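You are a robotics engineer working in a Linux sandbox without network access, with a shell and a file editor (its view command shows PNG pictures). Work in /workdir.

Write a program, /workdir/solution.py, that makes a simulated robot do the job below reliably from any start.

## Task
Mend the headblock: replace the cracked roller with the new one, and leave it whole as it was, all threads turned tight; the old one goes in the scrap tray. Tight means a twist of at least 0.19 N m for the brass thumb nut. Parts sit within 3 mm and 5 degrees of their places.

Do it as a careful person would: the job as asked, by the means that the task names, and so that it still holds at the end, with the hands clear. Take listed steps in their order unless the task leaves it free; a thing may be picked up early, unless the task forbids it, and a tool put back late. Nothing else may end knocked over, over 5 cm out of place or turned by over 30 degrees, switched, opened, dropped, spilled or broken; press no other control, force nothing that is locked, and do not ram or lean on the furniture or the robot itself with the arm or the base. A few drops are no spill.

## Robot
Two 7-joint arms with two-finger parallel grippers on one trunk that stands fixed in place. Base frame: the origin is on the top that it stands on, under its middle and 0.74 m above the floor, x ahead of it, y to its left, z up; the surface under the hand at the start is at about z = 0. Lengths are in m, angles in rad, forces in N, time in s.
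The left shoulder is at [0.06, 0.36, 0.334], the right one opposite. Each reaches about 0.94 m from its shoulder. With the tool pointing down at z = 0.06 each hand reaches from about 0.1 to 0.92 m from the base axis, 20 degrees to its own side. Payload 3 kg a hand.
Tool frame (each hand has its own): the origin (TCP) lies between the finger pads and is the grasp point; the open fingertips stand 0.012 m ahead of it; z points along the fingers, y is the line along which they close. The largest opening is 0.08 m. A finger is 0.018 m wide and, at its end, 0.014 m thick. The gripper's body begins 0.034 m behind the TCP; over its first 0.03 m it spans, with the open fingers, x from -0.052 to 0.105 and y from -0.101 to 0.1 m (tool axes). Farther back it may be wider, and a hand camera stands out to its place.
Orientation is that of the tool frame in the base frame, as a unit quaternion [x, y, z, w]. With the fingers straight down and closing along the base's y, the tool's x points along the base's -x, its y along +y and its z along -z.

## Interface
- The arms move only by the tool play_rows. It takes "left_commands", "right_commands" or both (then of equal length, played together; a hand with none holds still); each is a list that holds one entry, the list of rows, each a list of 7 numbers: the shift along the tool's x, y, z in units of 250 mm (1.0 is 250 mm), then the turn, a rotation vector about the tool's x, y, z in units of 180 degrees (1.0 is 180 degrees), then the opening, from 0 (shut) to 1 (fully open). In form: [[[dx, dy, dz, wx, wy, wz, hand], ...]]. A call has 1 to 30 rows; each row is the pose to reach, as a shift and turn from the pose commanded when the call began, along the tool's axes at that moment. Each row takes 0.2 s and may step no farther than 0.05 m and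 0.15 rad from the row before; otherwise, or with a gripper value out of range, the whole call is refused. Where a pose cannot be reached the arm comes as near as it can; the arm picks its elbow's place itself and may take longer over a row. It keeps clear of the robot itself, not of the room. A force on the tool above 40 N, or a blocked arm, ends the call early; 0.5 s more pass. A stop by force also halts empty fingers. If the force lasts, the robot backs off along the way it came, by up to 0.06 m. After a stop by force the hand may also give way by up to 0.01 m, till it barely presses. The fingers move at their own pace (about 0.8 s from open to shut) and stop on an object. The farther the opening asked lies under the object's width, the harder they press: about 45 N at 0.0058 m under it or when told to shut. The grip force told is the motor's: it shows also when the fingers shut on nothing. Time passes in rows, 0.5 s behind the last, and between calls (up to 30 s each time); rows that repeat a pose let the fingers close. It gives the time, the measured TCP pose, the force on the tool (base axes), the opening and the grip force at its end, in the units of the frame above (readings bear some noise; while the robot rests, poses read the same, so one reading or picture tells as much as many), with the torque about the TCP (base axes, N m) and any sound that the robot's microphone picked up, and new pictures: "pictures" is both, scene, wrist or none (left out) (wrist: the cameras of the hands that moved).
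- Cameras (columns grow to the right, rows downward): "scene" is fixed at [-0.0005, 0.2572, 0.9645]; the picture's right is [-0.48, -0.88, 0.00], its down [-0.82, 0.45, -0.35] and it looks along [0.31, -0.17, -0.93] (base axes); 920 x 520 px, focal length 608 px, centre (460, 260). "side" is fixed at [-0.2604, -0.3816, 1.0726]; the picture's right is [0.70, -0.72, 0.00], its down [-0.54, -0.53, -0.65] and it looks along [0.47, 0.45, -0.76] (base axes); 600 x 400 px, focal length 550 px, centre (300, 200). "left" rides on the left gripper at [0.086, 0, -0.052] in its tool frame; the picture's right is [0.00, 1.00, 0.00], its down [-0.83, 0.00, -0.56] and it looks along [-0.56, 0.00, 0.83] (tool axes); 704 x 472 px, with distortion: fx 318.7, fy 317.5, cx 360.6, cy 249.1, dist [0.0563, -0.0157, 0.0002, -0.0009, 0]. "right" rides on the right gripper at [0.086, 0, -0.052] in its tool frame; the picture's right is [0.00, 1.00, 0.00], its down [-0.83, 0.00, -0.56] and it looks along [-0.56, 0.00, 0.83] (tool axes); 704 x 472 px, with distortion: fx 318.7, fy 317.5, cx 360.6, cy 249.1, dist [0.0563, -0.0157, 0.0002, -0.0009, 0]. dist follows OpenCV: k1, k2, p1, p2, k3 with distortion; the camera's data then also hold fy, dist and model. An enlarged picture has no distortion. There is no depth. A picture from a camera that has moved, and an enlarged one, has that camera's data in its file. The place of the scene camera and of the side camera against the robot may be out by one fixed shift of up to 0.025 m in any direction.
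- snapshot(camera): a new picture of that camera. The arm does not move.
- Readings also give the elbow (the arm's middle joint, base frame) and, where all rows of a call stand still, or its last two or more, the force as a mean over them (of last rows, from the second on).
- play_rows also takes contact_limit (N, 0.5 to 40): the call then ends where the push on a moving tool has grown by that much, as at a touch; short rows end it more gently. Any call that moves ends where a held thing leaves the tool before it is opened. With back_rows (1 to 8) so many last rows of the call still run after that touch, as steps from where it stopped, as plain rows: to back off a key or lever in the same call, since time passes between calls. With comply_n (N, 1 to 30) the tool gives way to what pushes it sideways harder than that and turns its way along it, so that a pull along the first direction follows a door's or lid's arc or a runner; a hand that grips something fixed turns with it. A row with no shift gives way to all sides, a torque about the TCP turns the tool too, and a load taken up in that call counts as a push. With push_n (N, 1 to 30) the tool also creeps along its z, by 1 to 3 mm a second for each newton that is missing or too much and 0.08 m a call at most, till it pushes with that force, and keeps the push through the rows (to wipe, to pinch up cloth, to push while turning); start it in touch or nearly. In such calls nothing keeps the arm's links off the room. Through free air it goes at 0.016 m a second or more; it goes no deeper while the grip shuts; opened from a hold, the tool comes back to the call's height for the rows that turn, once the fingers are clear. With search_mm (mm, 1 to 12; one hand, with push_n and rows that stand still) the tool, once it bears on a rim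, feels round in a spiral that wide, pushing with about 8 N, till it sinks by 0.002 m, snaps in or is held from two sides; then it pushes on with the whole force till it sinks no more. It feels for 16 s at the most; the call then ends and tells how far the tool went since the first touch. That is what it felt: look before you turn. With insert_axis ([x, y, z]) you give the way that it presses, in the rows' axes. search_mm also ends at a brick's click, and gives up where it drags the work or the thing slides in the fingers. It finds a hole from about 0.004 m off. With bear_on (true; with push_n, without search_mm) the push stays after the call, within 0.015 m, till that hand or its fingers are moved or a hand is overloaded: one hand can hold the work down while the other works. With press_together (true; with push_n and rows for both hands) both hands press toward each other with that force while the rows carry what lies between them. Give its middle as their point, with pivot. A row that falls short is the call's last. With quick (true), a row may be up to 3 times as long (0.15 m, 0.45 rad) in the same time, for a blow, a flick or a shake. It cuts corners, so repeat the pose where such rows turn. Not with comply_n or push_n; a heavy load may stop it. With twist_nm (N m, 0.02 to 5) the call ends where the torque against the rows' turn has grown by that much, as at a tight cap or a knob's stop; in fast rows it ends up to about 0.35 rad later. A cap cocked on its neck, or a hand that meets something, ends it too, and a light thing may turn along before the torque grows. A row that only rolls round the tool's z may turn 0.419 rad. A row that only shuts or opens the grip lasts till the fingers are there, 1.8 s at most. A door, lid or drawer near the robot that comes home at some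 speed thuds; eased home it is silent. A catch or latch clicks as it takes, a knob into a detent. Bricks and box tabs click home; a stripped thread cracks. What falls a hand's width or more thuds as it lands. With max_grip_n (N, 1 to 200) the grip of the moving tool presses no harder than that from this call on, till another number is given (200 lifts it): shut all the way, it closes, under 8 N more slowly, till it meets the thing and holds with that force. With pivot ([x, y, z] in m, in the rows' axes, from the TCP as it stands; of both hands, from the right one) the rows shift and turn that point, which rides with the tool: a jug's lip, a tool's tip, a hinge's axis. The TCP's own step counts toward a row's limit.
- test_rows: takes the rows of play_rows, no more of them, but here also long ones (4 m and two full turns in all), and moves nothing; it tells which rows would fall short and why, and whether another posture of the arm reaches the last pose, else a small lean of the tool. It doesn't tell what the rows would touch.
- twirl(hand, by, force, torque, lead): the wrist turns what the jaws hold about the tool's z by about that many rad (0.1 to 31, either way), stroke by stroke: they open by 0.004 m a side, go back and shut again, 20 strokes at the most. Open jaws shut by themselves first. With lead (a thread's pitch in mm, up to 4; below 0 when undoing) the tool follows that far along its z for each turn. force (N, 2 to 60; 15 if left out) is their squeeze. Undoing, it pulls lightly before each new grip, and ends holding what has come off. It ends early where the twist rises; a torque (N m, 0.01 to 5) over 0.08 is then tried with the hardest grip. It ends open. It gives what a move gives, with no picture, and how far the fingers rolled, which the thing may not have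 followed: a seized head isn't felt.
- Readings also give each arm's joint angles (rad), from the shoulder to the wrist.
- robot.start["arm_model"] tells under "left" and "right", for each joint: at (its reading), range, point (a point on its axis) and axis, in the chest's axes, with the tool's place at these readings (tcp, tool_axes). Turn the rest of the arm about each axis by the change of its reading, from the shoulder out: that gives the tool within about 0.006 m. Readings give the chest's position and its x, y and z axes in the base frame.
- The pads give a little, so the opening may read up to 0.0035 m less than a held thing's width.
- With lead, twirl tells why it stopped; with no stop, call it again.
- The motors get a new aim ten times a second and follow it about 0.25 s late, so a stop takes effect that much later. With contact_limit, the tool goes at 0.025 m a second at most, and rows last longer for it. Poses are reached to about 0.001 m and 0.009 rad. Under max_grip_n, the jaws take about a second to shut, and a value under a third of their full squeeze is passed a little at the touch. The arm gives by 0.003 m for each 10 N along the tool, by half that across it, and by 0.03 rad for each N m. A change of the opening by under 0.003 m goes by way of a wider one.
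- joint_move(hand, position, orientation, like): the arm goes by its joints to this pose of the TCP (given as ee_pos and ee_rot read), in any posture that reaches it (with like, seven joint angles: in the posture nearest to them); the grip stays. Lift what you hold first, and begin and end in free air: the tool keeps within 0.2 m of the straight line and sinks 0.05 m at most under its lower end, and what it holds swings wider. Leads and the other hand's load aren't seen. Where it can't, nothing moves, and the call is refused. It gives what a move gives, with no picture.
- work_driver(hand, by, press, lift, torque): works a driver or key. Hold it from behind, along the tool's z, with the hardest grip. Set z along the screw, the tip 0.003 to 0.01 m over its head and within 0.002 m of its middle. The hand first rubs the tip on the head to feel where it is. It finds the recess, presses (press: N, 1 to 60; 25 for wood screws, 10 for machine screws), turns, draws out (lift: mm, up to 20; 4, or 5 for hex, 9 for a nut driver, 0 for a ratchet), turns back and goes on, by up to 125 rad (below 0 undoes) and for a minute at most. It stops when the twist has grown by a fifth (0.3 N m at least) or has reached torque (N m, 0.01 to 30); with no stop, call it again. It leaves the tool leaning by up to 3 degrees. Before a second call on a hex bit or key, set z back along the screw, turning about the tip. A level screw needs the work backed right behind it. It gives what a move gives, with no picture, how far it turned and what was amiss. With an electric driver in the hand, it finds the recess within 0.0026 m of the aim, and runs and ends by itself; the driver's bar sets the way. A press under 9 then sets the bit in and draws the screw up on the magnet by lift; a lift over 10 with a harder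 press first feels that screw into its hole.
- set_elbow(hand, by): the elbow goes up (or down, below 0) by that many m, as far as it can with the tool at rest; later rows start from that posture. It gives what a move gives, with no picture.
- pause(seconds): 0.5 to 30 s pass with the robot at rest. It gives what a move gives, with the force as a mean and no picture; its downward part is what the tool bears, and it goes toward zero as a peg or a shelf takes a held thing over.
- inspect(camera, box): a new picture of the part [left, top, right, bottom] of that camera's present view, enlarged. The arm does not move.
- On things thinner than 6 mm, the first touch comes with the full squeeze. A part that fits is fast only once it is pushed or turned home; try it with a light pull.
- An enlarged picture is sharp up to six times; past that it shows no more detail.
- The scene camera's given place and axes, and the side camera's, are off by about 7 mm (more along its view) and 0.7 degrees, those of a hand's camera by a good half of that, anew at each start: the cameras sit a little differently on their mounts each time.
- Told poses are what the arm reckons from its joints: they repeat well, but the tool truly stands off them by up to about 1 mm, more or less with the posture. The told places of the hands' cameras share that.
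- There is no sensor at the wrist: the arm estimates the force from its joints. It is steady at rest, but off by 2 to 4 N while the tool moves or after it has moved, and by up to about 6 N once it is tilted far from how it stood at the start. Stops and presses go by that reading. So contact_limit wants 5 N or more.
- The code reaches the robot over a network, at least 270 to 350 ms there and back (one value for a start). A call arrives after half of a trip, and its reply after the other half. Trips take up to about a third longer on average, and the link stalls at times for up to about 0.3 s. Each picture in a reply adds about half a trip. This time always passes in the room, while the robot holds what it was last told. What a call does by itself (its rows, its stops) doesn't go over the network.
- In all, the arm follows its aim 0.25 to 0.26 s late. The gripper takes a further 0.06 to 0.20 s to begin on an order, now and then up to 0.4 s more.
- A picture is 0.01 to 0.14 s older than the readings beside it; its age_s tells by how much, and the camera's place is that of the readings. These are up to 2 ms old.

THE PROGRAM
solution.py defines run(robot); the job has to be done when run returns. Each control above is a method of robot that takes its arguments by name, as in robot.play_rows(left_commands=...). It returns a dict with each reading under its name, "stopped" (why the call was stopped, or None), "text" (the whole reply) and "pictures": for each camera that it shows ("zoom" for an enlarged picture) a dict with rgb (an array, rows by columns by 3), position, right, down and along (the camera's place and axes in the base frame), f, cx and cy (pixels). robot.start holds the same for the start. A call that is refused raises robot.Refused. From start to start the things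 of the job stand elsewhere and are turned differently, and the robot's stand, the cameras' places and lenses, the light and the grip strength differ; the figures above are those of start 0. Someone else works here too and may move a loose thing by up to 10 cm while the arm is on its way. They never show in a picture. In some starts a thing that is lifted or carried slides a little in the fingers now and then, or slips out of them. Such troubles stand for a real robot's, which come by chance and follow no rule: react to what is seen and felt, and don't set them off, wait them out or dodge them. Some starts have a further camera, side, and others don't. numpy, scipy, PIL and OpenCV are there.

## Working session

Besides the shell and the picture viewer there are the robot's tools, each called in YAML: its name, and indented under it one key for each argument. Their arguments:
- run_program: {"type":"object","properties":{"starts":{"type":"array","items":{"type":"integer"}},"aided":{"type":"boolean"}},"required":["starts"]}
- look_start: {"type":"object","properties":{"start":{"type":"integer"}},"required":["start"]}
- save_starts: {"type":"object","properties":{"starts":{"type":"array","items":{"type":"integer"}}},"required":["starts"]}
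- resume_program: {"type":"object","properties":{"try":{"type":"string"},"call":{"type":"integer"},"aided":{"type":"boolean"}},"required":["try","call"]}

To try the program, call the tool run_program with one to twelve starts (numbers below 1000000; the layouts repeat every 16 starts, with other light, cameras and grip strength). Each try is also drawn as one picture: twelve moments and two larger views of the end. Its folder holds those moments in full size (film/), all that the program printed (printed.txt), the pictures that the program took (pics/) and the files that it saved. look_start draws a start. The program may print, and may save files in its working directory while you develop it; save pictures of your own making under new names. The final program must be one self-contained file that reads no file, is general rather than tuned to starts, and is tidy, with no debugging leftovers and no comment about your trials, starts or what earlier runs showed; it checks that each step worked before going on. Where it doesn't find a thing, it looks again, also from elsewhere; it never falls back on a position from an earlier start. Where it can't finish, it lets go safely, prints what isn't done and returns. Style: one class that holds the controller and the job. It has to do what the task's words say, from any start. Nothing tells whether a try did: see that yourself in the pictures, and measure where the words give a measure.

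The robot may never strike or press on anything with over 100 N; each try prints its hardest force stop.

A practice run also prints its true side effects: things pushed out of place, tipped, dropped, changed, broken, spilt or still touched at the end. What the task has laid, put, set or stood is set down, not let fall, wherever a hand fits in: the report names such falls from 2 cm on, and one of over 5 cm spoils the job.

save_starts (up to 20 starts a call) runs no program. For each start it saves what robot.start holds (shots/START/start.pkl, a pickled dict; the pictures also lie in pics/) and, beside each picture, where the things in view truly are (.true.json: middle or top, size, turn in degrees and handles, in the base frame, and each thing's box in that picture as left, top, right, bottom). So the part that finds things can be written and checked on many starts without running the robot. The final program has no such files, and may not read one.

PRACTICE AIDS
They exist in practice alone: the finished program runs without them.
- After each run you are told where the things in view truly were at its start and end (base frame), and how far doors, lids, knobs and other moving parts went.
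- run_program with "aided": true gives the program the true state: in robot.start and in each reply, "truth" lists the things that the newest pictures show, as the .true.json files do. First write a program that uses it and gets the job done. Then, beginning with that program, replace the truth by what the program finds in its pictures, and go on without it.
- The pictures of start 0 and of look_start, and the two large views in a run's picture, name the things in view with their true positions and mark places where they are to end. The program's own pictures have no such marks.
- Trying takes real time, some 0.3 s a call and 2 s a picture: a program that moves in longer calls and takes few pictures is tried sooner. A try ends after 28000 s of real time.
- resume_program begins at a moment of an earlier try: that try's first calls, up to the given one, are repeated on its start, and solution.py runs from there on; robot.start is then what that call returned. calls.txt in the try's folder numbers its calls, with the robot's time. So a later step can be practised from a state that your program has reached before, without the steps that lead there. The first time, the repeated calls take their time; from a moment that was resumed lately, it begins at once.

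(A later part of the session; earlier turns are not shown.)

```bash
cd /workdir && cat dev/b_vision.py
```

```text
# ---------------------------------------------------------------- pictures

def ramp(value, low, high):
    return np.clip((value - low) / (high - low), 0, 1)


def shades_of(rgb):
    """For each colour of interest, how much each pixel has it (0 to 1), judged against the grey table."""
    logs = np.log(rgb + 4)
    sample = logs[::6, ::6].reshape(-1, 3)
    grey = (np.abs(np.diff(sample, axis=1)).max(1) < 0.2) & (sample.mean(1) > 3.8) & (sample.mean(1) < 5.15)
    red, green, blue = np.moveaxis(logs - np.median(sample[grey] if grey.any() else sample, axis=0), 2, 0)
    warm, yellow, light = red - green, green - blue, (red + green + blue) / 3
    tint = np.maximum(np.abs(warm), np.abs(yellow))
    glare = ramp(rgb.max(2), 225, 245)
    cream = ramp(light, 0.1, 0.3) * np.maximum(ramp(warm + yellow, 0.03, 0.08), glare) * ramp(tint, 0.3, 0.2)
    pale = ramp(light + np.clip(warm + yellow, -0.1, 0.15), 0.22, 0.36) * ramp(tint, 0.3, 0.2)
    return {
        'brass': ramp(yellow, 0.2, 0.4) * ramp(yellow - warm, 0.05, 0.2) * ramp(warm, -0.15, -0.03),
        'brown': ramp(yellow, 0.15, 0.25) * ramp(warm, 0.15, 0.25) * ramp(warm, 0.8, 0.6),
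        'red': ramp(warm, 0.55, 0.8), 'green': ramp(warm, -0.25, -0.45) * ramp(yellow, 0.1, 0.3),
        'dark': ramp(light, -0.55, -0.9) * ramp(tint, 0.45, 0.3), 'cream': cream, 'pale': pale,
        'table': ramp(tint, 0.14, 0.1) * ramp(light, -1.0, -0.8) * ramp(light, 0.7, 0.55) * (1 - cream)}


def view_of(picture, mount):
    """A picture with its camera. The error of the mount (turn, shift) is shared by all views of a hand."""
    rgb = cv2.GaussianBlur(picture['rgb'].astype(np.float32), (0, 0), 0.7)
    axes = Rotation.from_matrix(np.array([picture[name] for name in ('right', 'down', 'along')]).T).as_matrix()
    return SimpleNamespace(
        rgb=rgb, told=placed(picture['position'], axes), mount=mount, shades=shades_of(rgb),
        focal=np.array([picture['f'], picture.get('fy', picture['f'])]),
        middle=np.array([picture['cx'], picture['cy']]), lens=np.array(picture.get('dist', np.zeros(5))),
        clear=np.ones(rgb.shape[:2], np.float32))


def eye_of(view):
    return placed(view.told.at + view.told.axes @ view.mount[3:], view.told.axes @ turned(view.mount[:3]))


def project(view, points):
    """The pixels of the points; far outside the picture for those that the lens doesn't take in."""
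    eye = eye_of(view)
    local = (points - eye.at) @ eye.axes
    x, y = np.moveaxis(local[..., :2] / np.maximum(local[..., 2:], 1e-4), -1, 0)
    k1, k2, p1, p2, k3 = view.lens
    square = np.minimum(x * x + y * y, 2.5)
    radial = 1 + square * (k1 + square * (k2 + square * k3))
    bent = np.stack([x * radial + 2 * p1 * x * y + p2 * (square + 2 * x * x),
                     y * radial + 2 * p2 * x * y + p1 * (square + 2 * y * y)], -1)
    return np.where((square < 2.5)[..., None], bent * view.focal + view.middle, -1e3)


def sampled(image, pixels):
    grid = np.ascontiguousarray(pixels if pixels.ndim == 3 else pixels[None], np.float32)
    values = cv2.remap(image, grid, None, cv2.INTER_LINEAR)
    return values if pixels.ndim == 3 else values[0]


def hide(view, points, border=4):
    """Marks what lies behind the hull of the points as not seen."""
    pixels = project(view, points)
    pixels = pixels[pixels[:, 0] > -999]
    if len(pixels) > 2:
        hull = cv2.convexHull(np.round(pixels).astype(np.int32))
        cv2.fillConvexPoly(view.clear, hull, 0)
        cv2.polylines(view.clear, [hull], True, 0, 2 * border)


def without(view, hulls):
    """A copy of the view in which the things with these corners don't show."""
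    view = SimpleNamespace(**{**vars(view), 'clear': view.clear.copy()})
    for corners in hulls:
        hide(view, corners, 1)
    return view


def carried(pose, points):
    return np.asarray(points) @ pose.axes.T + pose.at


# ---------------------------------------------------------------- fitting shapes to the edges in pictures

def edges_of(shape, eye):
    """Points and directions of the edges that show from the eye, in the shape's own frame."""
    points, directions = [], []

    def spacing(point):
        return np.linalg.norm(point - eye) / 130

    def arc(middle, radius, start, end):
        count = int(np.ceil(radius * (end - start) / spacing(middle))) + 1
        angles = start + (end - start) * (np.arange(count) + 0.5) / count
        outward = np.stack([np.cos(angles), np.sin(angles), 0 * angles], 1)
        points.append(middle + radius * outward)
        directions.append(np.cross(UP, outward))

    def line(start, end):
        length = np.linalg.norm(end - start)
        count = int(length / (1.5 * spacing((start + end) / 2))) + 1
        points.append(start + np.outer((np.arange(count) + 0.5) / count, end - start))
        directions.append(np.tile((end - start) / length, (count, 1)))

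    for x, y, radius, low, high in shape.rounds:
        toward = np.arctan2(eye[1] - y, eye[0] - x)
        half = np.arccos(radius / max(radius, np.hypot(eye[0] - x, eye[1] - y)))
        for z, whole in ((low, eye[2] < low), (high, eye[2] > high)):
            if whole or half > 0.5:
                arc(np.array([x, y, z]), radius, toward - (np.pi if whole else half), toward + (np.pi if whole else half))
        if half > 0.5:
            for side in (toward - half, toward + half):
                line(np.array([x, y, low]) + radius * heading(side), np.array([x, y, high]) + radius * heading(side))
    for x, y, radius, z in shape.rings:
        if eye[2] / z > 1:
            arc(np.array([x, y, z]), radius, 0, 2 * np.pi)
    for start, end in shape.lines:
        line(np.array(start), np.array(end))
    for start, end in shape.skirts:
        outward = at_height(np.add(start, end) / 2, 0)
        if (eye - start) @ outward > 0:
            line(np.array(start), np.array(end))
    return np.vstack(points), np.vstack(directions)


def probe(view, shape, pose, reach):
    """The contrast across the shape's edges within reach pixels, and how each edge moves with the pose and mount."""
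    eye = eye_of(view)
    points, directions = edges_of(shape, (eye.at - pose.at) @ pose.axes)
    points, directions = carried(pose, points), directions @ pose.axes.T
    pixels = project(view, points)
    inside = sampled(view.clear, pixels) > 0.99
    inside &= (pixels > 4).all(1) & (pixels < np.array(view.clear.shape[::-1]) - 5).all(1)
    if inside.sum() < 6:
        return None
    points, directions, pixels = points[inside], directions[inside], pixels[inside]
    rates = np.stack([project(view, points + 1e-5 * axis) - pixels for axis in np.eye(3)], 2) / 1e-5
    along = (rates @ directions[..., None])[..., 0]
    along /= np.linalg.norm(along, axis=1, keepdims=True) + 1e-9
    across = along[:, ::-1] * [1, -1]
    rate = (across[:, None] @ rates)[:, 0]
    strip = pixels[:, None] + np.arange(-reach - 1, reach + 2)[:, None] * across[:, None]
    before, middle, after = (sampled(view.rgb, strip + side * along[:, None]) for side in (-1, 0, 1))
    colours = before + middle + after
    change = np.linalg.norm(colours[:, 2:] - colours[:, :-2], axis=2) / 3
    sideways = np.linalg.norm(after - before, axis=2)[:, 1:-1]
    contrast = np.maximum(change - sideways, 0) / (np.linalg.norm(middle, axis=2).mean(1, keepdims=True) + 60)
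    return SimpleNamespace(
        change=change, contrast=contrast * sampled(view.clear, strip[:, 1:-1]),
        by_pose=np.hstack([rate, np.cross(points - pose.at, rate)]),
        by_mount=-np.hstack([np.cross(points - eye.at, rate) @ eye.axes, rate @ eye.axes]))


def firmness(contrast):
    return contrast / (contrast + 0.06)


def nudged(pose, change):
    return placed(pose.at + change[:3], turned(change[3:]) @ pose.axes)


def gap_between(first, second):
    return np.concatenate([second.at - first.at, first.axes @ turn_between(first.axes, second.axes)])


def sweep(views, shape, pose, spans, frame=np.eye(3), reach=18):
    """The pose within the spans (three shifts, three turns) at which the shape's edges meet most contrast."""
    probes = [found for found in (probe(view, shape, pose, reach) for view in views) if found]
    if not probes:
        return pose
    rates, firm = np.vstack([p.by_pose for p in probes]), firmness(np.vstack([p.contrast for p in probes]))
    best, dice = np.zeros(6), np.random.default_rng(0)
    for scale in (1.0, 0.35, 0.12):
        tries = best + scale * dice.uniform(-1, 1, (1200, 6)) * spans @ np.kron(np.eye(2), frame.T)
        tries[0] = best
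        offsets = np.round(tries @ rates.T).astype(int)
        scores = firm[np.arange(len(firm)), np.clip(offsets + reach, 0, 2 * reach)] * (np.abs(offsets) <= reach)
        best = tries[scores.sum(1).argmax()]
    return nudged(pose, best)


def matched(found):
    """For each probed edge, how many pixels off the likeliest edge in the picture is, and its weight."""
    reach = found.change.shape[1] // 2
    before, peak, after = found.change[:, :-2], found.change[:, 1:-1], found.change[:, 2:]
    offsets = np.arange(1 - reach, reach) + 0.5 * (before - after) / np.minimum(before - 2 * peak + after, -1e-6)
    firm = firmness(found.contrast[:, 1:-1]) * ((peak >= before) & (peak > after))
    choice = np.arange(len(firm)), (firm / (1 + (np.clip(offsets, -9, 9) / 2) ** 2)).argmax(1)
    return np.clip(offsets[choice], -reach, reach), firm[choice]


def fit(views, shape, pose, spreads, frame=np.eye(3), rounds=4):
    """The pose that lays the shape's edges on those in the pictures, with the number (support) and the share
    (quality) of edges that agree. The spreads tell how far it may stray: three shifts and three turns in the frame."""
    basis = np.kron(np.eye(2), frame) * spreads
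    away, support, quality = np.zeros(6), 0.0, 0.0
    for _ in range(rounds):
        probes = [found for found in (probe(view, shape, pose, 4) for view in views) if found]
        if not probes:
            break
        offsets, firm = np.hstack([matched(found) for found in probes])
        rates, step = np.vstack([found.by_pose for found in probes]) @ basis, np.zeros(6)
        for _ in range(5):
            weights = firm / (1 + ((offsets - rates @ step) / 0.6) ** 2) ** 2
            step = np.linalg.solve(rates.T * weights @ rates + np.eye(6), rates.T * weights @ offsets - away)
        away, pose = away + step, nudged(pose, basis @ step)
        support = np.sum((np.abs(offsets - rates @ step) < 1) * ramp(firm, 0.2, 0.5))
        quality = support / max(len(firm), 30)
    return SimpleNamespace(at=pose.at, axes=pose.axes, support=support, quality=quality)


def refined(views, shape, pose, span, rise=0.0002, turn=0.0, tilt=0.0):
    """The pose near the given one that suits the edges best."""
    near = sweep(views, shape, pose, (span, span, rise, tilt, tilt, turn))
    return fit(views, shape, near, (0.003, 0.003, rise, tilt, tilt, turn))


def in_fingers(view, shape, tool, grip):
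    """The pose of a held part, which may have slid along the fingers or tipped between them since it had that grip."""
    spreads, spans = (0.0006, 0.0003, 0.003, 0.002, 0.04, 0.008), (0.001, 0, 0.003, 0, 0.6 * shape.wobble, 0)
    best = fit([view], shape, joined(tool, grip), spreads, tool.axes)
    for tip in sorted(np.arange(-round(0.5 / shape.wobble), 0.5 / shape.wobble + 0.5) * shape.wobble, key=abs):
        for slide in (0, 0.005, 0.01, -0.005) if best.quality < 0.75 - 0.3 * abs(tip) else ():
            guess = joined(tool, placed(grip.at + (0, 0, slide), turned([0, tip, 0]) @ grip.axes))
            found = fit([view], shape, sweep([view], shape, guess, spans, tool.axes), spreads, tool.axes)
            best = found if found.quality > best.quality + 0.03 else best
    return best


def calibrate(views, shape, guesses):
    """Corrects the views' mount so that the shape, guessed in each view, stands on the table in one place in all."""
    pose, mount = placed(at_height(guesses[0].at, 0), guesses[0].axes), views[0].mount
    scales = np.array([0.01] * 3 + [0.006] * 3 + [0.02, 0.02, 0, 0, 0, 0.1])
    away = np.concatenate([mount / scales[:6], np.zeros(6)])
    from_eye = [within(eye_of(view), fit([view], shape, guess, [0.005] * 3 + [0.02] * 3, rounds=6))
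                for view, guess in zip(views, guesses)]
    for rough in (True, True, False, False, False, False):
        owns = [joined(eye_of(view), own) if rough else pose for view, own in zip(views, from_eye)]
        probes = [(found, own) for view, own in zip(views, owns) if (found := probe(view, shape, own, 4))]
        offsets, firm = np.hstack([matched(found) for found, _ in probes])
        offsets += np.concatenate([found.by_pose @ gap_between(pose, own) for found, own in probes])
        rates = np.vstack([np.hstack([found.by_mount, found.by_pose]) for found, _ in probes]) * scales
        step = np.zeros(12)
        for width in (30, 8, 4, 2, 1) if rough else (1, 0.8, 0.8):
            weights = 0.2 * firm / (1 + ((offsets - rates @ step) / width) ** 2)
            step = np.linalg.solve(rates.T * weights @ rates + np.eye(12), rates.T * weights @ offsets - away)
        away += step
        mount += (step * scales)[:6]
        pose = nudged(pose, (step * scales)[6:])
    return pose


# ---------------------------------------------------------------- finding things by their colours

def overhead(views, shade, grid):
    """How much the views, on average, show the shade at the grid's points."""
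    total, seen = 0, 0
    for view in views:
        pixels = project(view, grid)
        clear = sampled(view.clear, pixels)
        total, seen = total + clear * sampled(view.shades[shade], pixels), seen + clear
    return (total / np.maximum(seen, 1)).astype(np.float32)


def likely_poses(views, shape, middle, reach, yaws):
    """The upright poses at the middle's height, within reach of it, where the shape's colours show best."""
    cell = shape.cell
    radius = max(np.hypot(abs(x) + hx, abs(y) + hy) + ring[1] for _, _, _, (x, y, hx, hy), ring in shape.colours)
    rim = int(np.ceil(radius / cell))
    xs, ys = (centre + cell * np.arange(-rim - int(far / cell), rim + int(far / cell) + 1)
              for centre, far in zip(middle, np.broadcast_to(reach, 2)))
    plane = np.stack([*np.meshgrid(xs, ys, indexing='ij'), np.full((len(xs), len(ys)), middle[2])], -1)
    maps = {(shade, z): overhead(views, shade, plane + z * UP) for shade, z in {patch[:2] for patch in shape.colours}}
    around = cell * np.stack(np.meshgrid(*[np.arange(-rim, rim + 1)] * 2, indexing='ij'), -1)
    scores = []
    for yaw in yaws:
        local, kernels = around @ spun(yaw)[:2, :2], dict.fromkeys(maps, 0)
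        for shade, z, weight, (x, y, hx, hy), (inner, outer) in shape.colours:
            distance = np.linalg.norm(np.maximum(np.abs(local - [x, y]) - [hx, hy], 0), axis=2)
            region = (distance >= inner) & (distance <= outer)
            kernels[shade, z] = kernels[shade, z] + weight * region / region.sum()
        scores.append(sum(cv2.filter2D(maps[key], -1, kernels[key].astype(np.float32)) for key in maps))
    scores = np.array(scores)[:, rim:-rim, rim:-rim]
    peaks = np.argwhere((scores == ndimage.maximum_filter(scores, (5, 11, 11))) & (scores > 0.15))
    peaks = sorted(peaks, key=lambda peak: -scores[tuple(peak)])[:4]
    return [(scores[turn, row, column], placed(plane[row + rim, column + rim], spun(yaws[turn])))
            for turn, row, column in peaks]


def sightings(views, shape, middle, reach, yaws, rise=0.0002):
    """The likely poses, fitted to the edges, best first; each has a merit from its colours and edges."""
    found = []
    for score, pose in likely_poses(views, shape, middle, reach, yaws):
        for turn in (0.1, 0.03):
            pose = refined(views, shape, pose, 1.5 * shape.cell, rise, turn * (len(yaws) > 1))
        pose.colour, pose.merit = score, score * pose.quality
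        found.append(pose)
    return sorted(found, key=lambda pose: -pose.merit)


def tumbled(views, shape, middle, reach):
    """Like sightings, for a part that may lie at any height and in any attitude."""
    spots = [spot for height in np.arange(0, 0.075, 0.008)
             for spot in likely_poses(views, shape.blob, at_height(middle, shape.half[2] + height), reach, shape.yaws)]
    chosen = []
    for score, pose in sorted(spots, key=lambda spot: -spot[0]):
        if all(np.linalg.norm(pose.at - other.at) > 0.02 for _, other in chosen):
            chosen.append((score, pose))
    found, turn = [], 0.05 * (len(shape.yaws) > 1)
    for score, spot in chosen[:5]:
        poses = [refined(views, shape, placed(spot.at, spot.axes @ turned(tilt)), 0.006, 0.007, turn, shape.wobble)
                 for tilt in shape.tilts]
        poses = sorted(poses, key=lambda pose: -pose.quality)[:3]
        pose = max((refined(views, shape, pose, 0.002, 0.002, turn / 3, shape.wobble / 3) for pose in poses),
                   key=lambda pose: pose.quality)
        pose.colour, pose.merit = score, min(score, 0.6) / 0.6 * pose.quality
        found.append(pose)
    return sorted(found, key=lambda pose: -pose.merit)


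# ---------------------------------------------------------------- the things
# Each shape has its origin in its middle (fixed things: on the table) and z up. Its edges are
# rounds (x, y, radius, low, high), rings (x, y, radius, z) and lines; its colours are patches
# (shade, z, weight, box, range of distance from the box); its tops are points to keep clear of.

def frame_lines(half_x, half_y, z, x=0.0, y=0.0, corner=0.0):
    return [((x - half_x + corner, y + side * half_y, z), (x + half_x - corner, y + side * half_y, z)) for side in (-1, 1)] \
        + [((x + side * half_x, y - half_y + corner, z), (x + side * half_x, y + half_y - corner, z)) for side in (-1, 1)]


def slab(half_x, half_y, z, x=0.0, y=0.0):
    xs, ys = (np.linspace(-half, half, int(half / 0.005) + 2) for half in (half_x, half_y))
    return np.array([(x + along, y + across, z) for along in xs for across in ys])


def disc(radius, z, x=0.0, y=0.0):
    return np.array([(x, y, z) + radius * heading(angle) for angle in np.linspace(0, 2 * np.pi, int(800 * radius) + 5)])


def shaped(cell=0.002, rounds=(), rings=(), lines=(), skirts=(), **more):
    return SimpleNamespace(cell=cell, rounds=rounds, rings=rings, lines=lines, skirts=skirts, **more)


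def tray_shape(shade, half_x, half_y, height):
    box = (0, 0, half_x - 0.008, half_y - 0.008)
    rim = [np.linspace(start, end, 15) for start, end in frame_lines(half_x - 0.002, half_y - 0.002, height)]
    return shaped(0.004, lines=frame_lines(half_x, half_y, height, corner=0.012),
                  colours=[(shade, 0.6 * height, 1, box, (0, 0.003)), (shade, 0.6 * height, -1.5, box, (0.02, 0.035))],
                  tops=np.vstack(rim + [slab(half_x, half_y, TRAY_FLOOR)]), half=(half_x, half_y))


def round_part(shade, radius, half_height, steepest, **more):
    tilts = [tilt * heading(way) for tilt in np.arange(0, steepest + 0.1, np.pi / 6)
             for way in np.linspace(0, 2 * np.pi, max(1, round(12 * np.sin(tilt))), endpoint=False)]
    blob = shaped(colours=[(shade, 0.0, 1, POINT, (0, 0.75 * radius)), (shade, 0.0, -1, POINT, (1.6 * radius, 2.1 * radius))])
    return shaped(tops=disc(radius, half_height), half=(radius, radius, half_height),
                  blob=blob, yaws=(0.0,), tilts=tilts, wobble=0.27, **more)


def roller_shape(shade):
    return round_part(
        shade, 0.016, 0.01, np.pi / 2, widths=(0.028, 0.034), rounds=[(0, 0, 0.016, -0.01, 0.01)],
        rings=[(0, 0, radius, z) for radius in (0.003, 0.007) for z in (-0.0102, 0.0102)],
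        colours=[('brass', 0.01, 0.6, POINT, (0.003, 0.0065)), ('brass', 0.01, -0.6, POINT, (0.01, 0.016)),
                 (shade, 0.01, 0.6, POINT, (0.009, 0.014)), (shade, 0.0, -0.4, POINT, (0.03, 0.04))])


def closed_block(nuts):
    """The headblock with its cover on, and with the given nuts: the middle of each, or None where it is off."""
    on = [nut for nut in nuts if nut is not None]
    off = [stud for stud, nut in zip(STUDS, nuts) if nut is None]
    return shaped(
        0.004, lines=frame_lines(0.094, 0.025, 0.058), skirts=frame_lines(0.094, 0.025, 0.047)[:2],
        rounds=[(x, y, 0.01325, z - 0.003, z + 0.007) for x, y, z in on] + [(x, y, 0.0029, 0.059, 0.069) for x, y, _ in off],
        rings=[(x, y, 0.00315, z + 0.007) for x, y, z in on] + [(x, y, 0.002, 0.07) for x, y, _ in off],
        colours=[('cream', 0.058, 1 - 0.25 * len(on), (0, 0, 0.085 - 0.015 * len(on), 0.016), (0, 0.003)),
                 ('cream', 0.058, -0.5, (0, 0, 0.085, 0.016), (0.02, 0.032))]
        + [('brass', z + 0.004, 0.3, (x, y, 0, 0), (0, 0.011)) for x, y, z in on])


POINT = (0, 0, 0, 0)
TRAY_FLOOR = 0.004
STUDS = np.array([[0.078, 0.0, 0.0], [-0.078, 0.0, 0.0]])
SPINDLE = np.array([0.036, -0.012, 0.0])
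NUT_SEAT, COVER_SEAT, ROLLER_SEAT = 0.065, 0.0525, 0.034
NUT = round_part(
    'brass', 0.0135, 0.007, np.pi, widths=(0.0225, 0.0285),
    rounds=[(0, 0, 0.01325, -0.003, 0.007)], rings=[(0, 0, 0.00315, z) for z in (-0.007, 0.007)],
    colours=[('brass', 0.004, 1, POINT, (0.005, 0.012)), ('brass', 0.004, -1, POINT, (0.02, 0.028))])
NEW_ROLLER, OLD_ROLLER = roller_shape('dark'), roller_shape('brown')
COVER = shaped(
    0.004, lines=frame_lines(0.094, 0.025, 0.0055), skirts=frame_lines(0.094, 0.025, -0.0055)[:2],
    rings=[(x, y, 0.0038, 0.0055) for x, y, _ in STUDS],
    colours=[('cream', 0.0055, 1, (0, 0, 0.085, 0.016), (0, 0.003)), ('cream', 0.0055, -1, (0, 0, 0.085, 0.016), (0.02, 0.032))],
    tops=slab(0.094, 0.025, 0.0055), half=(0.094, 0.025, 0.0055), widths=(0.046, 0.053), wobble=0.07,
    yaws=np.radians(np.arange(0, 180, 5)), tilts=[(x, y, 0) for x in (-0.25, 0, 0.25) for y in np.linspace(-0.39, 0.39, 7)])
COVER.blob = COVER
STUD = shaped(rounds=[(0, 0, 0.0029, 0.059, 0.069)], rings=[(0, 0, 0.002, 0.07)])
BLOCK = shaped(
    0.003, rings=[(x, y, 0.007, 0.054) for x, y, _ in STUDS] + [(x, y, 0.002, 0.07) for x, y, _ in STUDS]
    + [(0.08, -0.036, 0.005, 0.038), (-0.07, -0.036, 0.005, 0.038), (0.036, 0.0095, 0.0076, 0.022)],
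    rounds=[(x, y, 0.0029, 0.055, 0.069) for x, y, _ in STUDS],
    lines=frame_lines(0.1, 0.055, 0.016) + sum((frame_lines(0.0085, 0.015, 0.022, x, 0.006) for x in (-0.054, -0.033, -0.012)), []),
    colours=[('brass', 0.022, 1.4, (-0.033, 0.006, 0.028, 0.013), (0, 0.002)),
             ('brass', 0.022, -2, (-0.033, 0.006, 0.028, 0.013), (0.01, 0.022)),
             ('brass', 0.022, 0.3, (0.036, 0.0095, 0, 0), (0, 0.008)),
             ('table', 0.016, 0.3, (0, -0.035, 0.06, 0.008), (0, 0.002)), ('cream', 0.016, -1, (0, 0, 0.09, 0.045), (0, 0.002))],
    tops=np.vstack([slab(0.1, 0.055, 0.016), slab(0.03, 0.012, 0.04, -0.033, 0.004), disc(0.003, 0.046, 0.036, 0.0095),
                    disc(0.005, 0.038, 0.08, -0.036), disc(0.005, 0.038, -0.07, -0.036)]
                   + [disc(radius, z, x, y) for x, y, _ in STUDS for radius, z in ((0.007, 0.054), (0.003, 0.07))]),
    half=(0.1, 0.055))
SCRAP_TRAY, SPARES_TRAY = tray_shape('red', 0.064, 0.054, 0.028), tray_shape('green', 0.069, 0.0535, 0.012)
LEAFLET = shaped(
    0.005, lines=[((-0.21, -0.0965, 0.002), (0.21, -0.0965, 0.002))]
    + [((x, -0.0965, 0.002), (x, 0.0, 0.133)) for x in (-0.21, 0.21)],
    colours=[('pale', 0.015, 0.8, (0, -0.085, 0.2, 0.006), (0, 0.003)), ('pale', 0.0, -1.2, (0, -0.118, 0.2, 0.008), (0, 0.003))]
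    + [('pale', 0.12, weight, (x, -0.009, 0.006, 0.02), (0, 0.003))
       for x, weight in ((-0.235, -0.5), (-0.198, 0.3), (0.198, 0.3), (0.235, -0.5))],
    tops=np.array([(x, y, min(0.16 + 1.373 * y, 0.28)) for x, y, _ in slab(0.225, 0.112, 0)]), half=(0.21, 0.0965))


def finger_corners(opening, side):
    """A finger's corners in the tool's frame."""
    return np.array([(x, side * (opening / 2 + y), z) for x in (-0.011, 0.011)
                     for y, z in ((0, 0.012), (0.015, 0.012), (0, -0.012), (0.04, -0.02), (0.02, -0.04), (0.06, -0.04))])


def corners_of(shape):
    return np.array([(x, y, z) for x in (-1, 1) for y in (-1, 1) for z in (-1, 1)]) * shape.half


def bearing_of(pose):
    return np.arctan2(pose.axes[1, 0], pose.axes[0, 0])


def tilt_of(pose):
    return np.arccos(np.clip(pose.axes[2, 2], -1, 1))


def depth_of(shape, axes):
    """How far a part with these axes reaches down below its middle."""
    return np.hypot(*axes[2, :2] * shape.half[:2]) + abs(axes[2, 2]) * shape.half[2]


def over(points, shape, pose, border=0.0):
    """Which points are over the shape's footprint."""
    return (np.abs(((points - pose.at) @ spun(bearing_of(pose)))[..., :2]) < np.array(shape.half[:2]) + border).all(-1)


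ROOM = np.stack(np.meshgrid(np.arange(0.0, 0.65, 0.01), np.arange(-0.55, 0.62, 0.01), np.arange(0, 0.11, 0.015),
                            indexing='ij'), -1)


def shows(view, points, shade):
    """Whether the points that the view takes in have that shade, nearly all."""
    pixels = project(view, points)
    clear = sampled(view.clear, pixels) > 0.99
    return np.sum(sampled(view.shades[shade], pixels)[clear] < 0.3) <= 0.2 * clear.sum()


def seen_empty(view):
    """The points of ROOM through which the view shows bare table."""
    pixels = project(view, ROOM.reshape(len(ROOM), -1, 3))
    return (sampled(view.shades['table'] * view.clear, pixels) > 0.5).reshape(ROOM.shape[:3])
```

```bash
cd /workdir && cat dev/c_motion.py
```

```text
# ---------------------------------------------------------------- the controller and the job

PITCH = 0.001
THREAD = 0.0058
LIGHT_GRIP, FIRM_GRIP, HARD_GRIP = 14, 38, 48
ROOM_TO_TURN, ROOM_TO_GRASP, ROOM_TO_LEAN = 0.42, 0.34, 0.3
TABLE, TABLE_REACH = np.array([0.33, 0.03, 0.0]), (0.33, 0.55)
STATIONS = [((0.28, 0.05, 0.36), 0, 20), ((0.3, -0.15, 0.42), 90, 30), ((0.3, 0.12, 0.4), 90, 10)]
MORE_STATIONS = [((0.28, 0.2, 0.34), 45, 10), ((0.34, 0.05, 0.36), 170, 15), ((0.32, -0.18, 0.36), 10, 20)]
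CALIBRATION_STATIONS = [(0, 0.21, 0), (0, 0.125, 0.025), (60, 0.15, 0), (120, 0.14, 0.01), (180, 0.125, 0.025), (180, 0.2, 0)]


class Trouble(Exception):
    """A step could not be done."""


class NoWay(Trouble):
    """The robot can't bring the hand where it is wanted."""


def part(name, shape, seat, seated=True):
    """A part of the job. On its seat (in the headblock's frame) it may stand proud; off it, it has a pose or is lost."""
    return SimpleNamespace(name=name, shape=shape, seat=seat, seated=seated, proud=0.0, pose=None, lost=False)


class HeadblockMender:
    def __init__(self, robot):
        self.robot = robot
        self.state = robot.start
        self.arms = {hand: read_arm(robot.start, hand) for hand in SIDE}
        self.aims = {hand: self.measured(hand) for hand in SIDE}
        self.doubt = {hand: 1.0 for hand in SIDE}
        self.openings = {hand: FULL_OPENING for hand in SIDE}
        self.hand = 'right'
        self.mounts = {hand: np.zeros(6) for hand in SIDE}
        self.calibrated = set()
        self.shunned = None
        self.views = []
        self.empty = np.zeros(ROOM.shape[:3], bool)
        self.block = self.leaflet = self.scrap_tray = self.spares_tray = None
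        self.nuts = [part('nut', NUT, stud + NUT_SEAT * UP) for stud in STUDS]
        self.cover = part('cover', COVER, COVER_SEAT * UP)
        self.old_roller = part('cracked roller', OLD_ROLLER, SPINDLE + ROLLER_SEAT * UP)
        self.new_roller = part('new roller', NEW_ROLLER, SPINDLE + ROLLER_SEAT * UP, seated=False)
        self.parts = self.nuts + [self.cover, self.old_roller, self.new_roller]
        self.cover_bearing = 0.0
        self.held = self.grip = self.squeeze = None

    # ------------------------------------------------------------ readings and rows

    def call(self, control, **arguments):
        try:
            reply = getattr(self.robot, control)(**arguments)
        except self.robot.Refused as refusal:
            raise NoWay(f'the robot refuses ({refusal})') from refusal
        if 'left_ee_pos' in reply:
            self.state = reply
        return reply

    def reading(self, name, hand=None):
        return np.array(self.state[f'{hand or self.hand}_{name}'])

    def measured(self, hand=None):
        return placed(self.reading('ee_pos', hand), Rotation.from_quat(self.reading('ee_rot', hand)).as_matrix())

    @property
    def aim(self):
        """The pose last commanded, which the rows of the next call start from."""
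        return self.aims[self.hand]

    @property
    def arm(self):
        return self.arms[self.hand]

    def rows(self, poses, openings):
        rows, last = [], np.zeros(3)
        for pose, opening in zip(poses, openings):
            turn = turn_between(self.aim.axes, pose.axes)
            the_long_way = turn * (1 - 2 * np.pi / max(np.linalg.norm(turn), 1e-6))
            last = turn if np.linalg.norm(turn - last) < np.pi else the_long_way
            rows.append([*((pose.at - self.aim.at) @ self.aim.axes / 0.25), *(last / np.pi), opening / FULL_OPENING])
        return [np.array(rows).tolist()]

    def play(self, poses, openings=None, touching=False, **limits):
        """Plays the poses; tells whether the tool got to the last one. A stop that no limit asked for is a trouble."""
        openings = openings or [self.openings[self.hand]] * len(poses)
        for first in range(0, len(poses), 30):
            batch, grips = poses[first:first + 30], openings[first:first + 30]
            start = self.aim
            reply = self.call('play_rows', **{f'{self.hand}_commands': self.rows(batch, grips)}, **limits)
            self.openings[self.hand] = grips[-1]
            end, now = batch[-1], self.measured()
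            off = turn_between(end.axes, now.axes)
            if reply['stopped'] or np.linalg.norm(now.at - end.at) > 0.005 or np.linalg.norm(off) > 0.05:
                self.note('stop', reply['stopped'], now.at, end.at, self.reading('wrist_force'))  # dev
                way = end.at - start.at
                if 'contact_limit' in limits and self.still_held():
                    now = placed(start.at + way * ((now.at - start.at) @ way) / (way @ way), end.axes)
                self.aims[self.hand], self.doubt[self.hand] = now, 1.0
                self.check_hold()
                if reply['stopped'] and not limits:
                    raise Trouble('the arm met something')
                return False
            self.doubt[self.hand] += 0.01 + (np.linalg.norm(end.at - start.at) / 0.2) ** 2
            gain = 0.0 if touching else self.doubt[self.hand] / (self.doubt[self.hand] + 1)
            self.doubt[self.hand] *= 1 - gain
            self.aims[self.hand] = placed(end.at + gain * (now.at - end.at), end.axes @ turned(min(gain, 0.25) * off))
            self.check_hold()
        return True

    def still_held(self):
        return not self.held or self.reading('gripper_width') > self.held.shape.widths[0] - 0.003

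    def check_hold(self):
        if not self.still_held():
            part, self.held = self.held, None
            part.lost = not part.seated
            part.pose = placed(at_height(self.aim.at, part.shape.half[2]), spun(bearing_of(part.pose)))
            raise Trouble(f'the {part.name} slipped out of the fingers')

    @property
    def load(self):
        """The held part as a box in the tool's frame."""
        if self.held:
            corners = carried(self.grip, corners_of(self.held.shape))
            return (*self.grip.at[:2], *np.ptp(corners, axis=0)[:2] / 2, corners[:, 2].max())
        return None

    def shift(self, point, axes=None, step=0.04, **limits):
        goal = placed(point, self.aim.axes if axes is None else axes)
        return self.play(glide(self.aim, goal, step), **limits)

    def open_jaws(self, opening):
        self.play([self.aim], [min(opening, FULL_OPENING)], touching=True)

    def shut_jaws(self, squeeze):
        if self.openings[self.hand] or squeeze != self.squeeze:
            self.squeeze = squeeze
            self.play([self.aim], [0.0], touching=True, max_grip_n=squeeze)
            self.note('shut', squeeze, self.reading('gripper_width'), self.reading('finger_force'), self.reading('wrist_force'))  # dev

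    def in_reach(self, poses):
        poses = poses[::-1][::int(np.ceil(len(poses) / 30))][::-1]
        rows = self.rows(poses, [self.openings[self.hand]] * len(poses))
        verdict = self.call('test_rows', **{f'{self.hand}_commands': rows})['text']
        if 'fall short' in verdict: self.note('refused', verdict[-260:])  # dev
        return 'fall short' not in verdict

    def swing(self, pose, posture):
        """Goes to the pose by the joints; tells whether the robot agreed to."""
        try:
            reply = self.call('joint_move', hand=self.hand, position=pose.at.tolist(), like=posture.tolist(),
                              orientation=Rotation.from_matrix(pose.axes).as_quat().tolist())
        except NoWay:
            return False
        there = not reply['stopped'] and np.linalg.norm(self.measured().at - pose.at) < 0.004
        self.aims[self.hand], self.doubt[self.hand] = pose if there else self.measured(), 0.5
        self.check_hold()
        if reply['stopped']:
            raise Trouble('the arm met something')
        return there

    # ------------------------------------------------------------ planning and travel

    def other_balls(self):
        return arm_balls(self.arms[OTHER[self.hand]], self.reading('joint angles', OTHER[self.hand]))

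    def follow(self, postures, sequences):
        """The postures after each pose of the sequences, and the least margin on each."""
        margins, visited, other = np.inf, [], self.other_balls()
        for poses in zip(*sequences):
            postures, miss = inverse(self.arm, postures, np.array([pose.at for pose in poses]),
                                     np.array([pose.axes for pose in poses]))
            margin = np.where(miss < 0.002, posture_margin(self.arm, postures, other), -0.05 - miss)
            margins = np.minimum(margins, margin)
            visited.append(postures)
        return visited, margins

    def plans(self, sequences, costs, tops, opening, wanted=0.015):
        """Ranks sequences of poses, best first, each with the posture that suits it."""
        swivels = np.array([-0.4, 0.0, 0.4, 0.8])
        repeated = [sequence for sequence in sequences for _ in swivels]
        seeds = [seed_posture(self.arm, sequence[0], swivel) for sequence in sequences for swivel in swivels]
        visited, margins = self.follow(np.array(seeds), repeated)
        margins = margins.reshape(len(sequences), -1)
        scores = np.minimum(margins, 0.025) - 0.002 * np.abs(swivels - 0.3)
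        found, tops = [], tops[tops[:, 2] > TRAY_FLOOR + 0.001]
        for index, (sequence, cost) in enumerate(zip(sequences, costs)):
            best = scores[index].argmax()
            if margins[index, best] < -0.012:
                continue
            room = min(hand_margin(pose, opening, tops, None if step else self.load) for step, pose in enumerate(sequence))
            found.append(SimpleNamespace(
                index=index, poses=sequence, posture=visited[0][index * len(swivels) + best], room=room,
                margin=margins[index, best], score=scores[index, best] + min(room, wanted) + 2 * min(room, 0) - cost))
        return sorted(found, key=lambda plan: -plan.score)

    def route(self, goal, sweep, tops):
        """Up, across and down to the goal, no higher than the things on the way ask for."""
        start, opening, load = self.aim, float(self.reading('gripper_width')), self.load
        for height in np.arange(min(start.at[2], goal.at[2]), 0.46, 0.015):
            first, last = (placed(at_height(pose.at, max(height, pose.at[2])), pose.axes) for pose in (start, goal))
            if all(hand_margin(pose, opening, tops, load) > 0.02 for pose in glide(first, last, 0.015, 0.07, sweep)):
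                break
        rise = glide(start, first) + [first] if first.at[2] > start.at[2] + 1e-4 else []
        sink = [last] + glide(last, goal) if last.at[2] > goal.at[2] + 1e-4 else []
        return rise + glide(first, last, sweep=sweep) + sink

    def travel(self, plan, tops):
        """Brings the hand to the plan's first pose, in a posture that can do the rest."""
        goal, posture = plan.poses[0], self.reading('joint angles')
        sweep = wrapped(yaw_of(goal.axes) - yaw_of(self.aim.axes))
        bearings = (plan.posture[0] + plan.posture[2]) - (posture[0] + posture[2])
        by_joints = self.arm.side * (bearings - (plan.posture[6] - posture[6]))
        sweep += 2 * np.pi * np.round((by_joints - sweep) / (2 * np.pi))
        path = self.route(goal, sweep, tops)
        rest = plan.poses[1:]
        start_margin = posture_margin(self.arm, posture, self.other_balls())[0]
        if self.follow(posture, [path + rest])[1][0] > min(plan.margin, start_margin, 0.012) - 0.004:
            if self.in_reach(path + rest):
                return self.play(path)
        return self.change_posture(plan, tops) and (not rest or self.in_reach(rest))

    def change_posture(self, plan, tops):
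        goal, opening = plan.poses[0], float(self.reading('gripper_width'))
        for height in np.arange(min(self.aim.at[2], goal.at[2]), 0.46, 0.03):
            ends = [placed(at_height(pose.at, max(height, pose.at[2])), pose.axes) for pose in (self.aim, goal)]
            first = inverse(self.arm, self.reading('joint angles'), ends[0].at, ends[0].axes)[0][0]
            last = inverse(self.arm, plan.posture, ends[1].at, ends[1].axes)[0][0]
            _, _, tcps, tools = forward(self.arm, np.linspace(first, last, 20))
            if min(hand_margin(placed(tcp, tool), opening, tops, self.load) for tcp, tool in zip(tcps, tools)) > 0.03 \
                    and tcps[:, 2].min() > 0.07:
                break
        if ends[0].at[2] > self.aim.at[2] + 1e-4:
            self.shift(ends[0].at)
        return self.swing(ends[1], last) and (ends[1].at[2] < goal.at[2] + 1e-4 or self.shift(goal.at, goal.axes))

    def go(self, plans, tops):
        """Travels to the start of the best plan that the robot can follow."""
        for plan in plans[:6]:
            self.note('plan', plan.index, 'margin %.3f room %.3f' % (plan.margin, plan.room), plan.poses[-1].at, 'yaw %.0f' % np.degrees(yaw_of(plan.poses[0].axes)))  # dev
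            if self.travel(plan, tops):
                return plan
        raise NoWay('the arm finds no way there')

    def park(self):
        """Folds the arm away, high up, with the flat of its shoulder toward the work."""
        posture = np.array([0.6, -0.1, -0.86, 1.75, -0.08, 1.45, -0.8])
        _, _, tcp, tool = forward(self.arm, posture)
        self.shift(at_height(self.aim.at, max(self.aim.at[2], 0.4)))
        self.swing(placed(tcp[0], tool[0]), posture)

    def change_hands(self):
        """Parks the working arm and brings the other one over the table."""
        self.park()
        self.hand = OTHER[self.hand]
        self.note('HAND', self.hand)  # dev
        ready = placed([0.36, -0.05 * self.arm.side, 0.4], pointing_down(self.arm.side * np.pi / 4))
        self.swing(ready, inverse(self.arm, seed_posture(self.arm, ready, 0.3), ready.at, ready.axes)[0][0])

    def ease(self, hand, places):
        """How well an arm lies for the places: (point, least distance from the shoulder that the work there wants)."""
        distances = np.array([apart(point, self.arms[hand].points[0]) for point, _ in places])
        lack = min(0.0, *(distances - [least for _, least in places]), *(0.8 - distances))
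        return lack + 0.015 * (hand == self.hand) - 0.2 * (hand == self.shunned)
```

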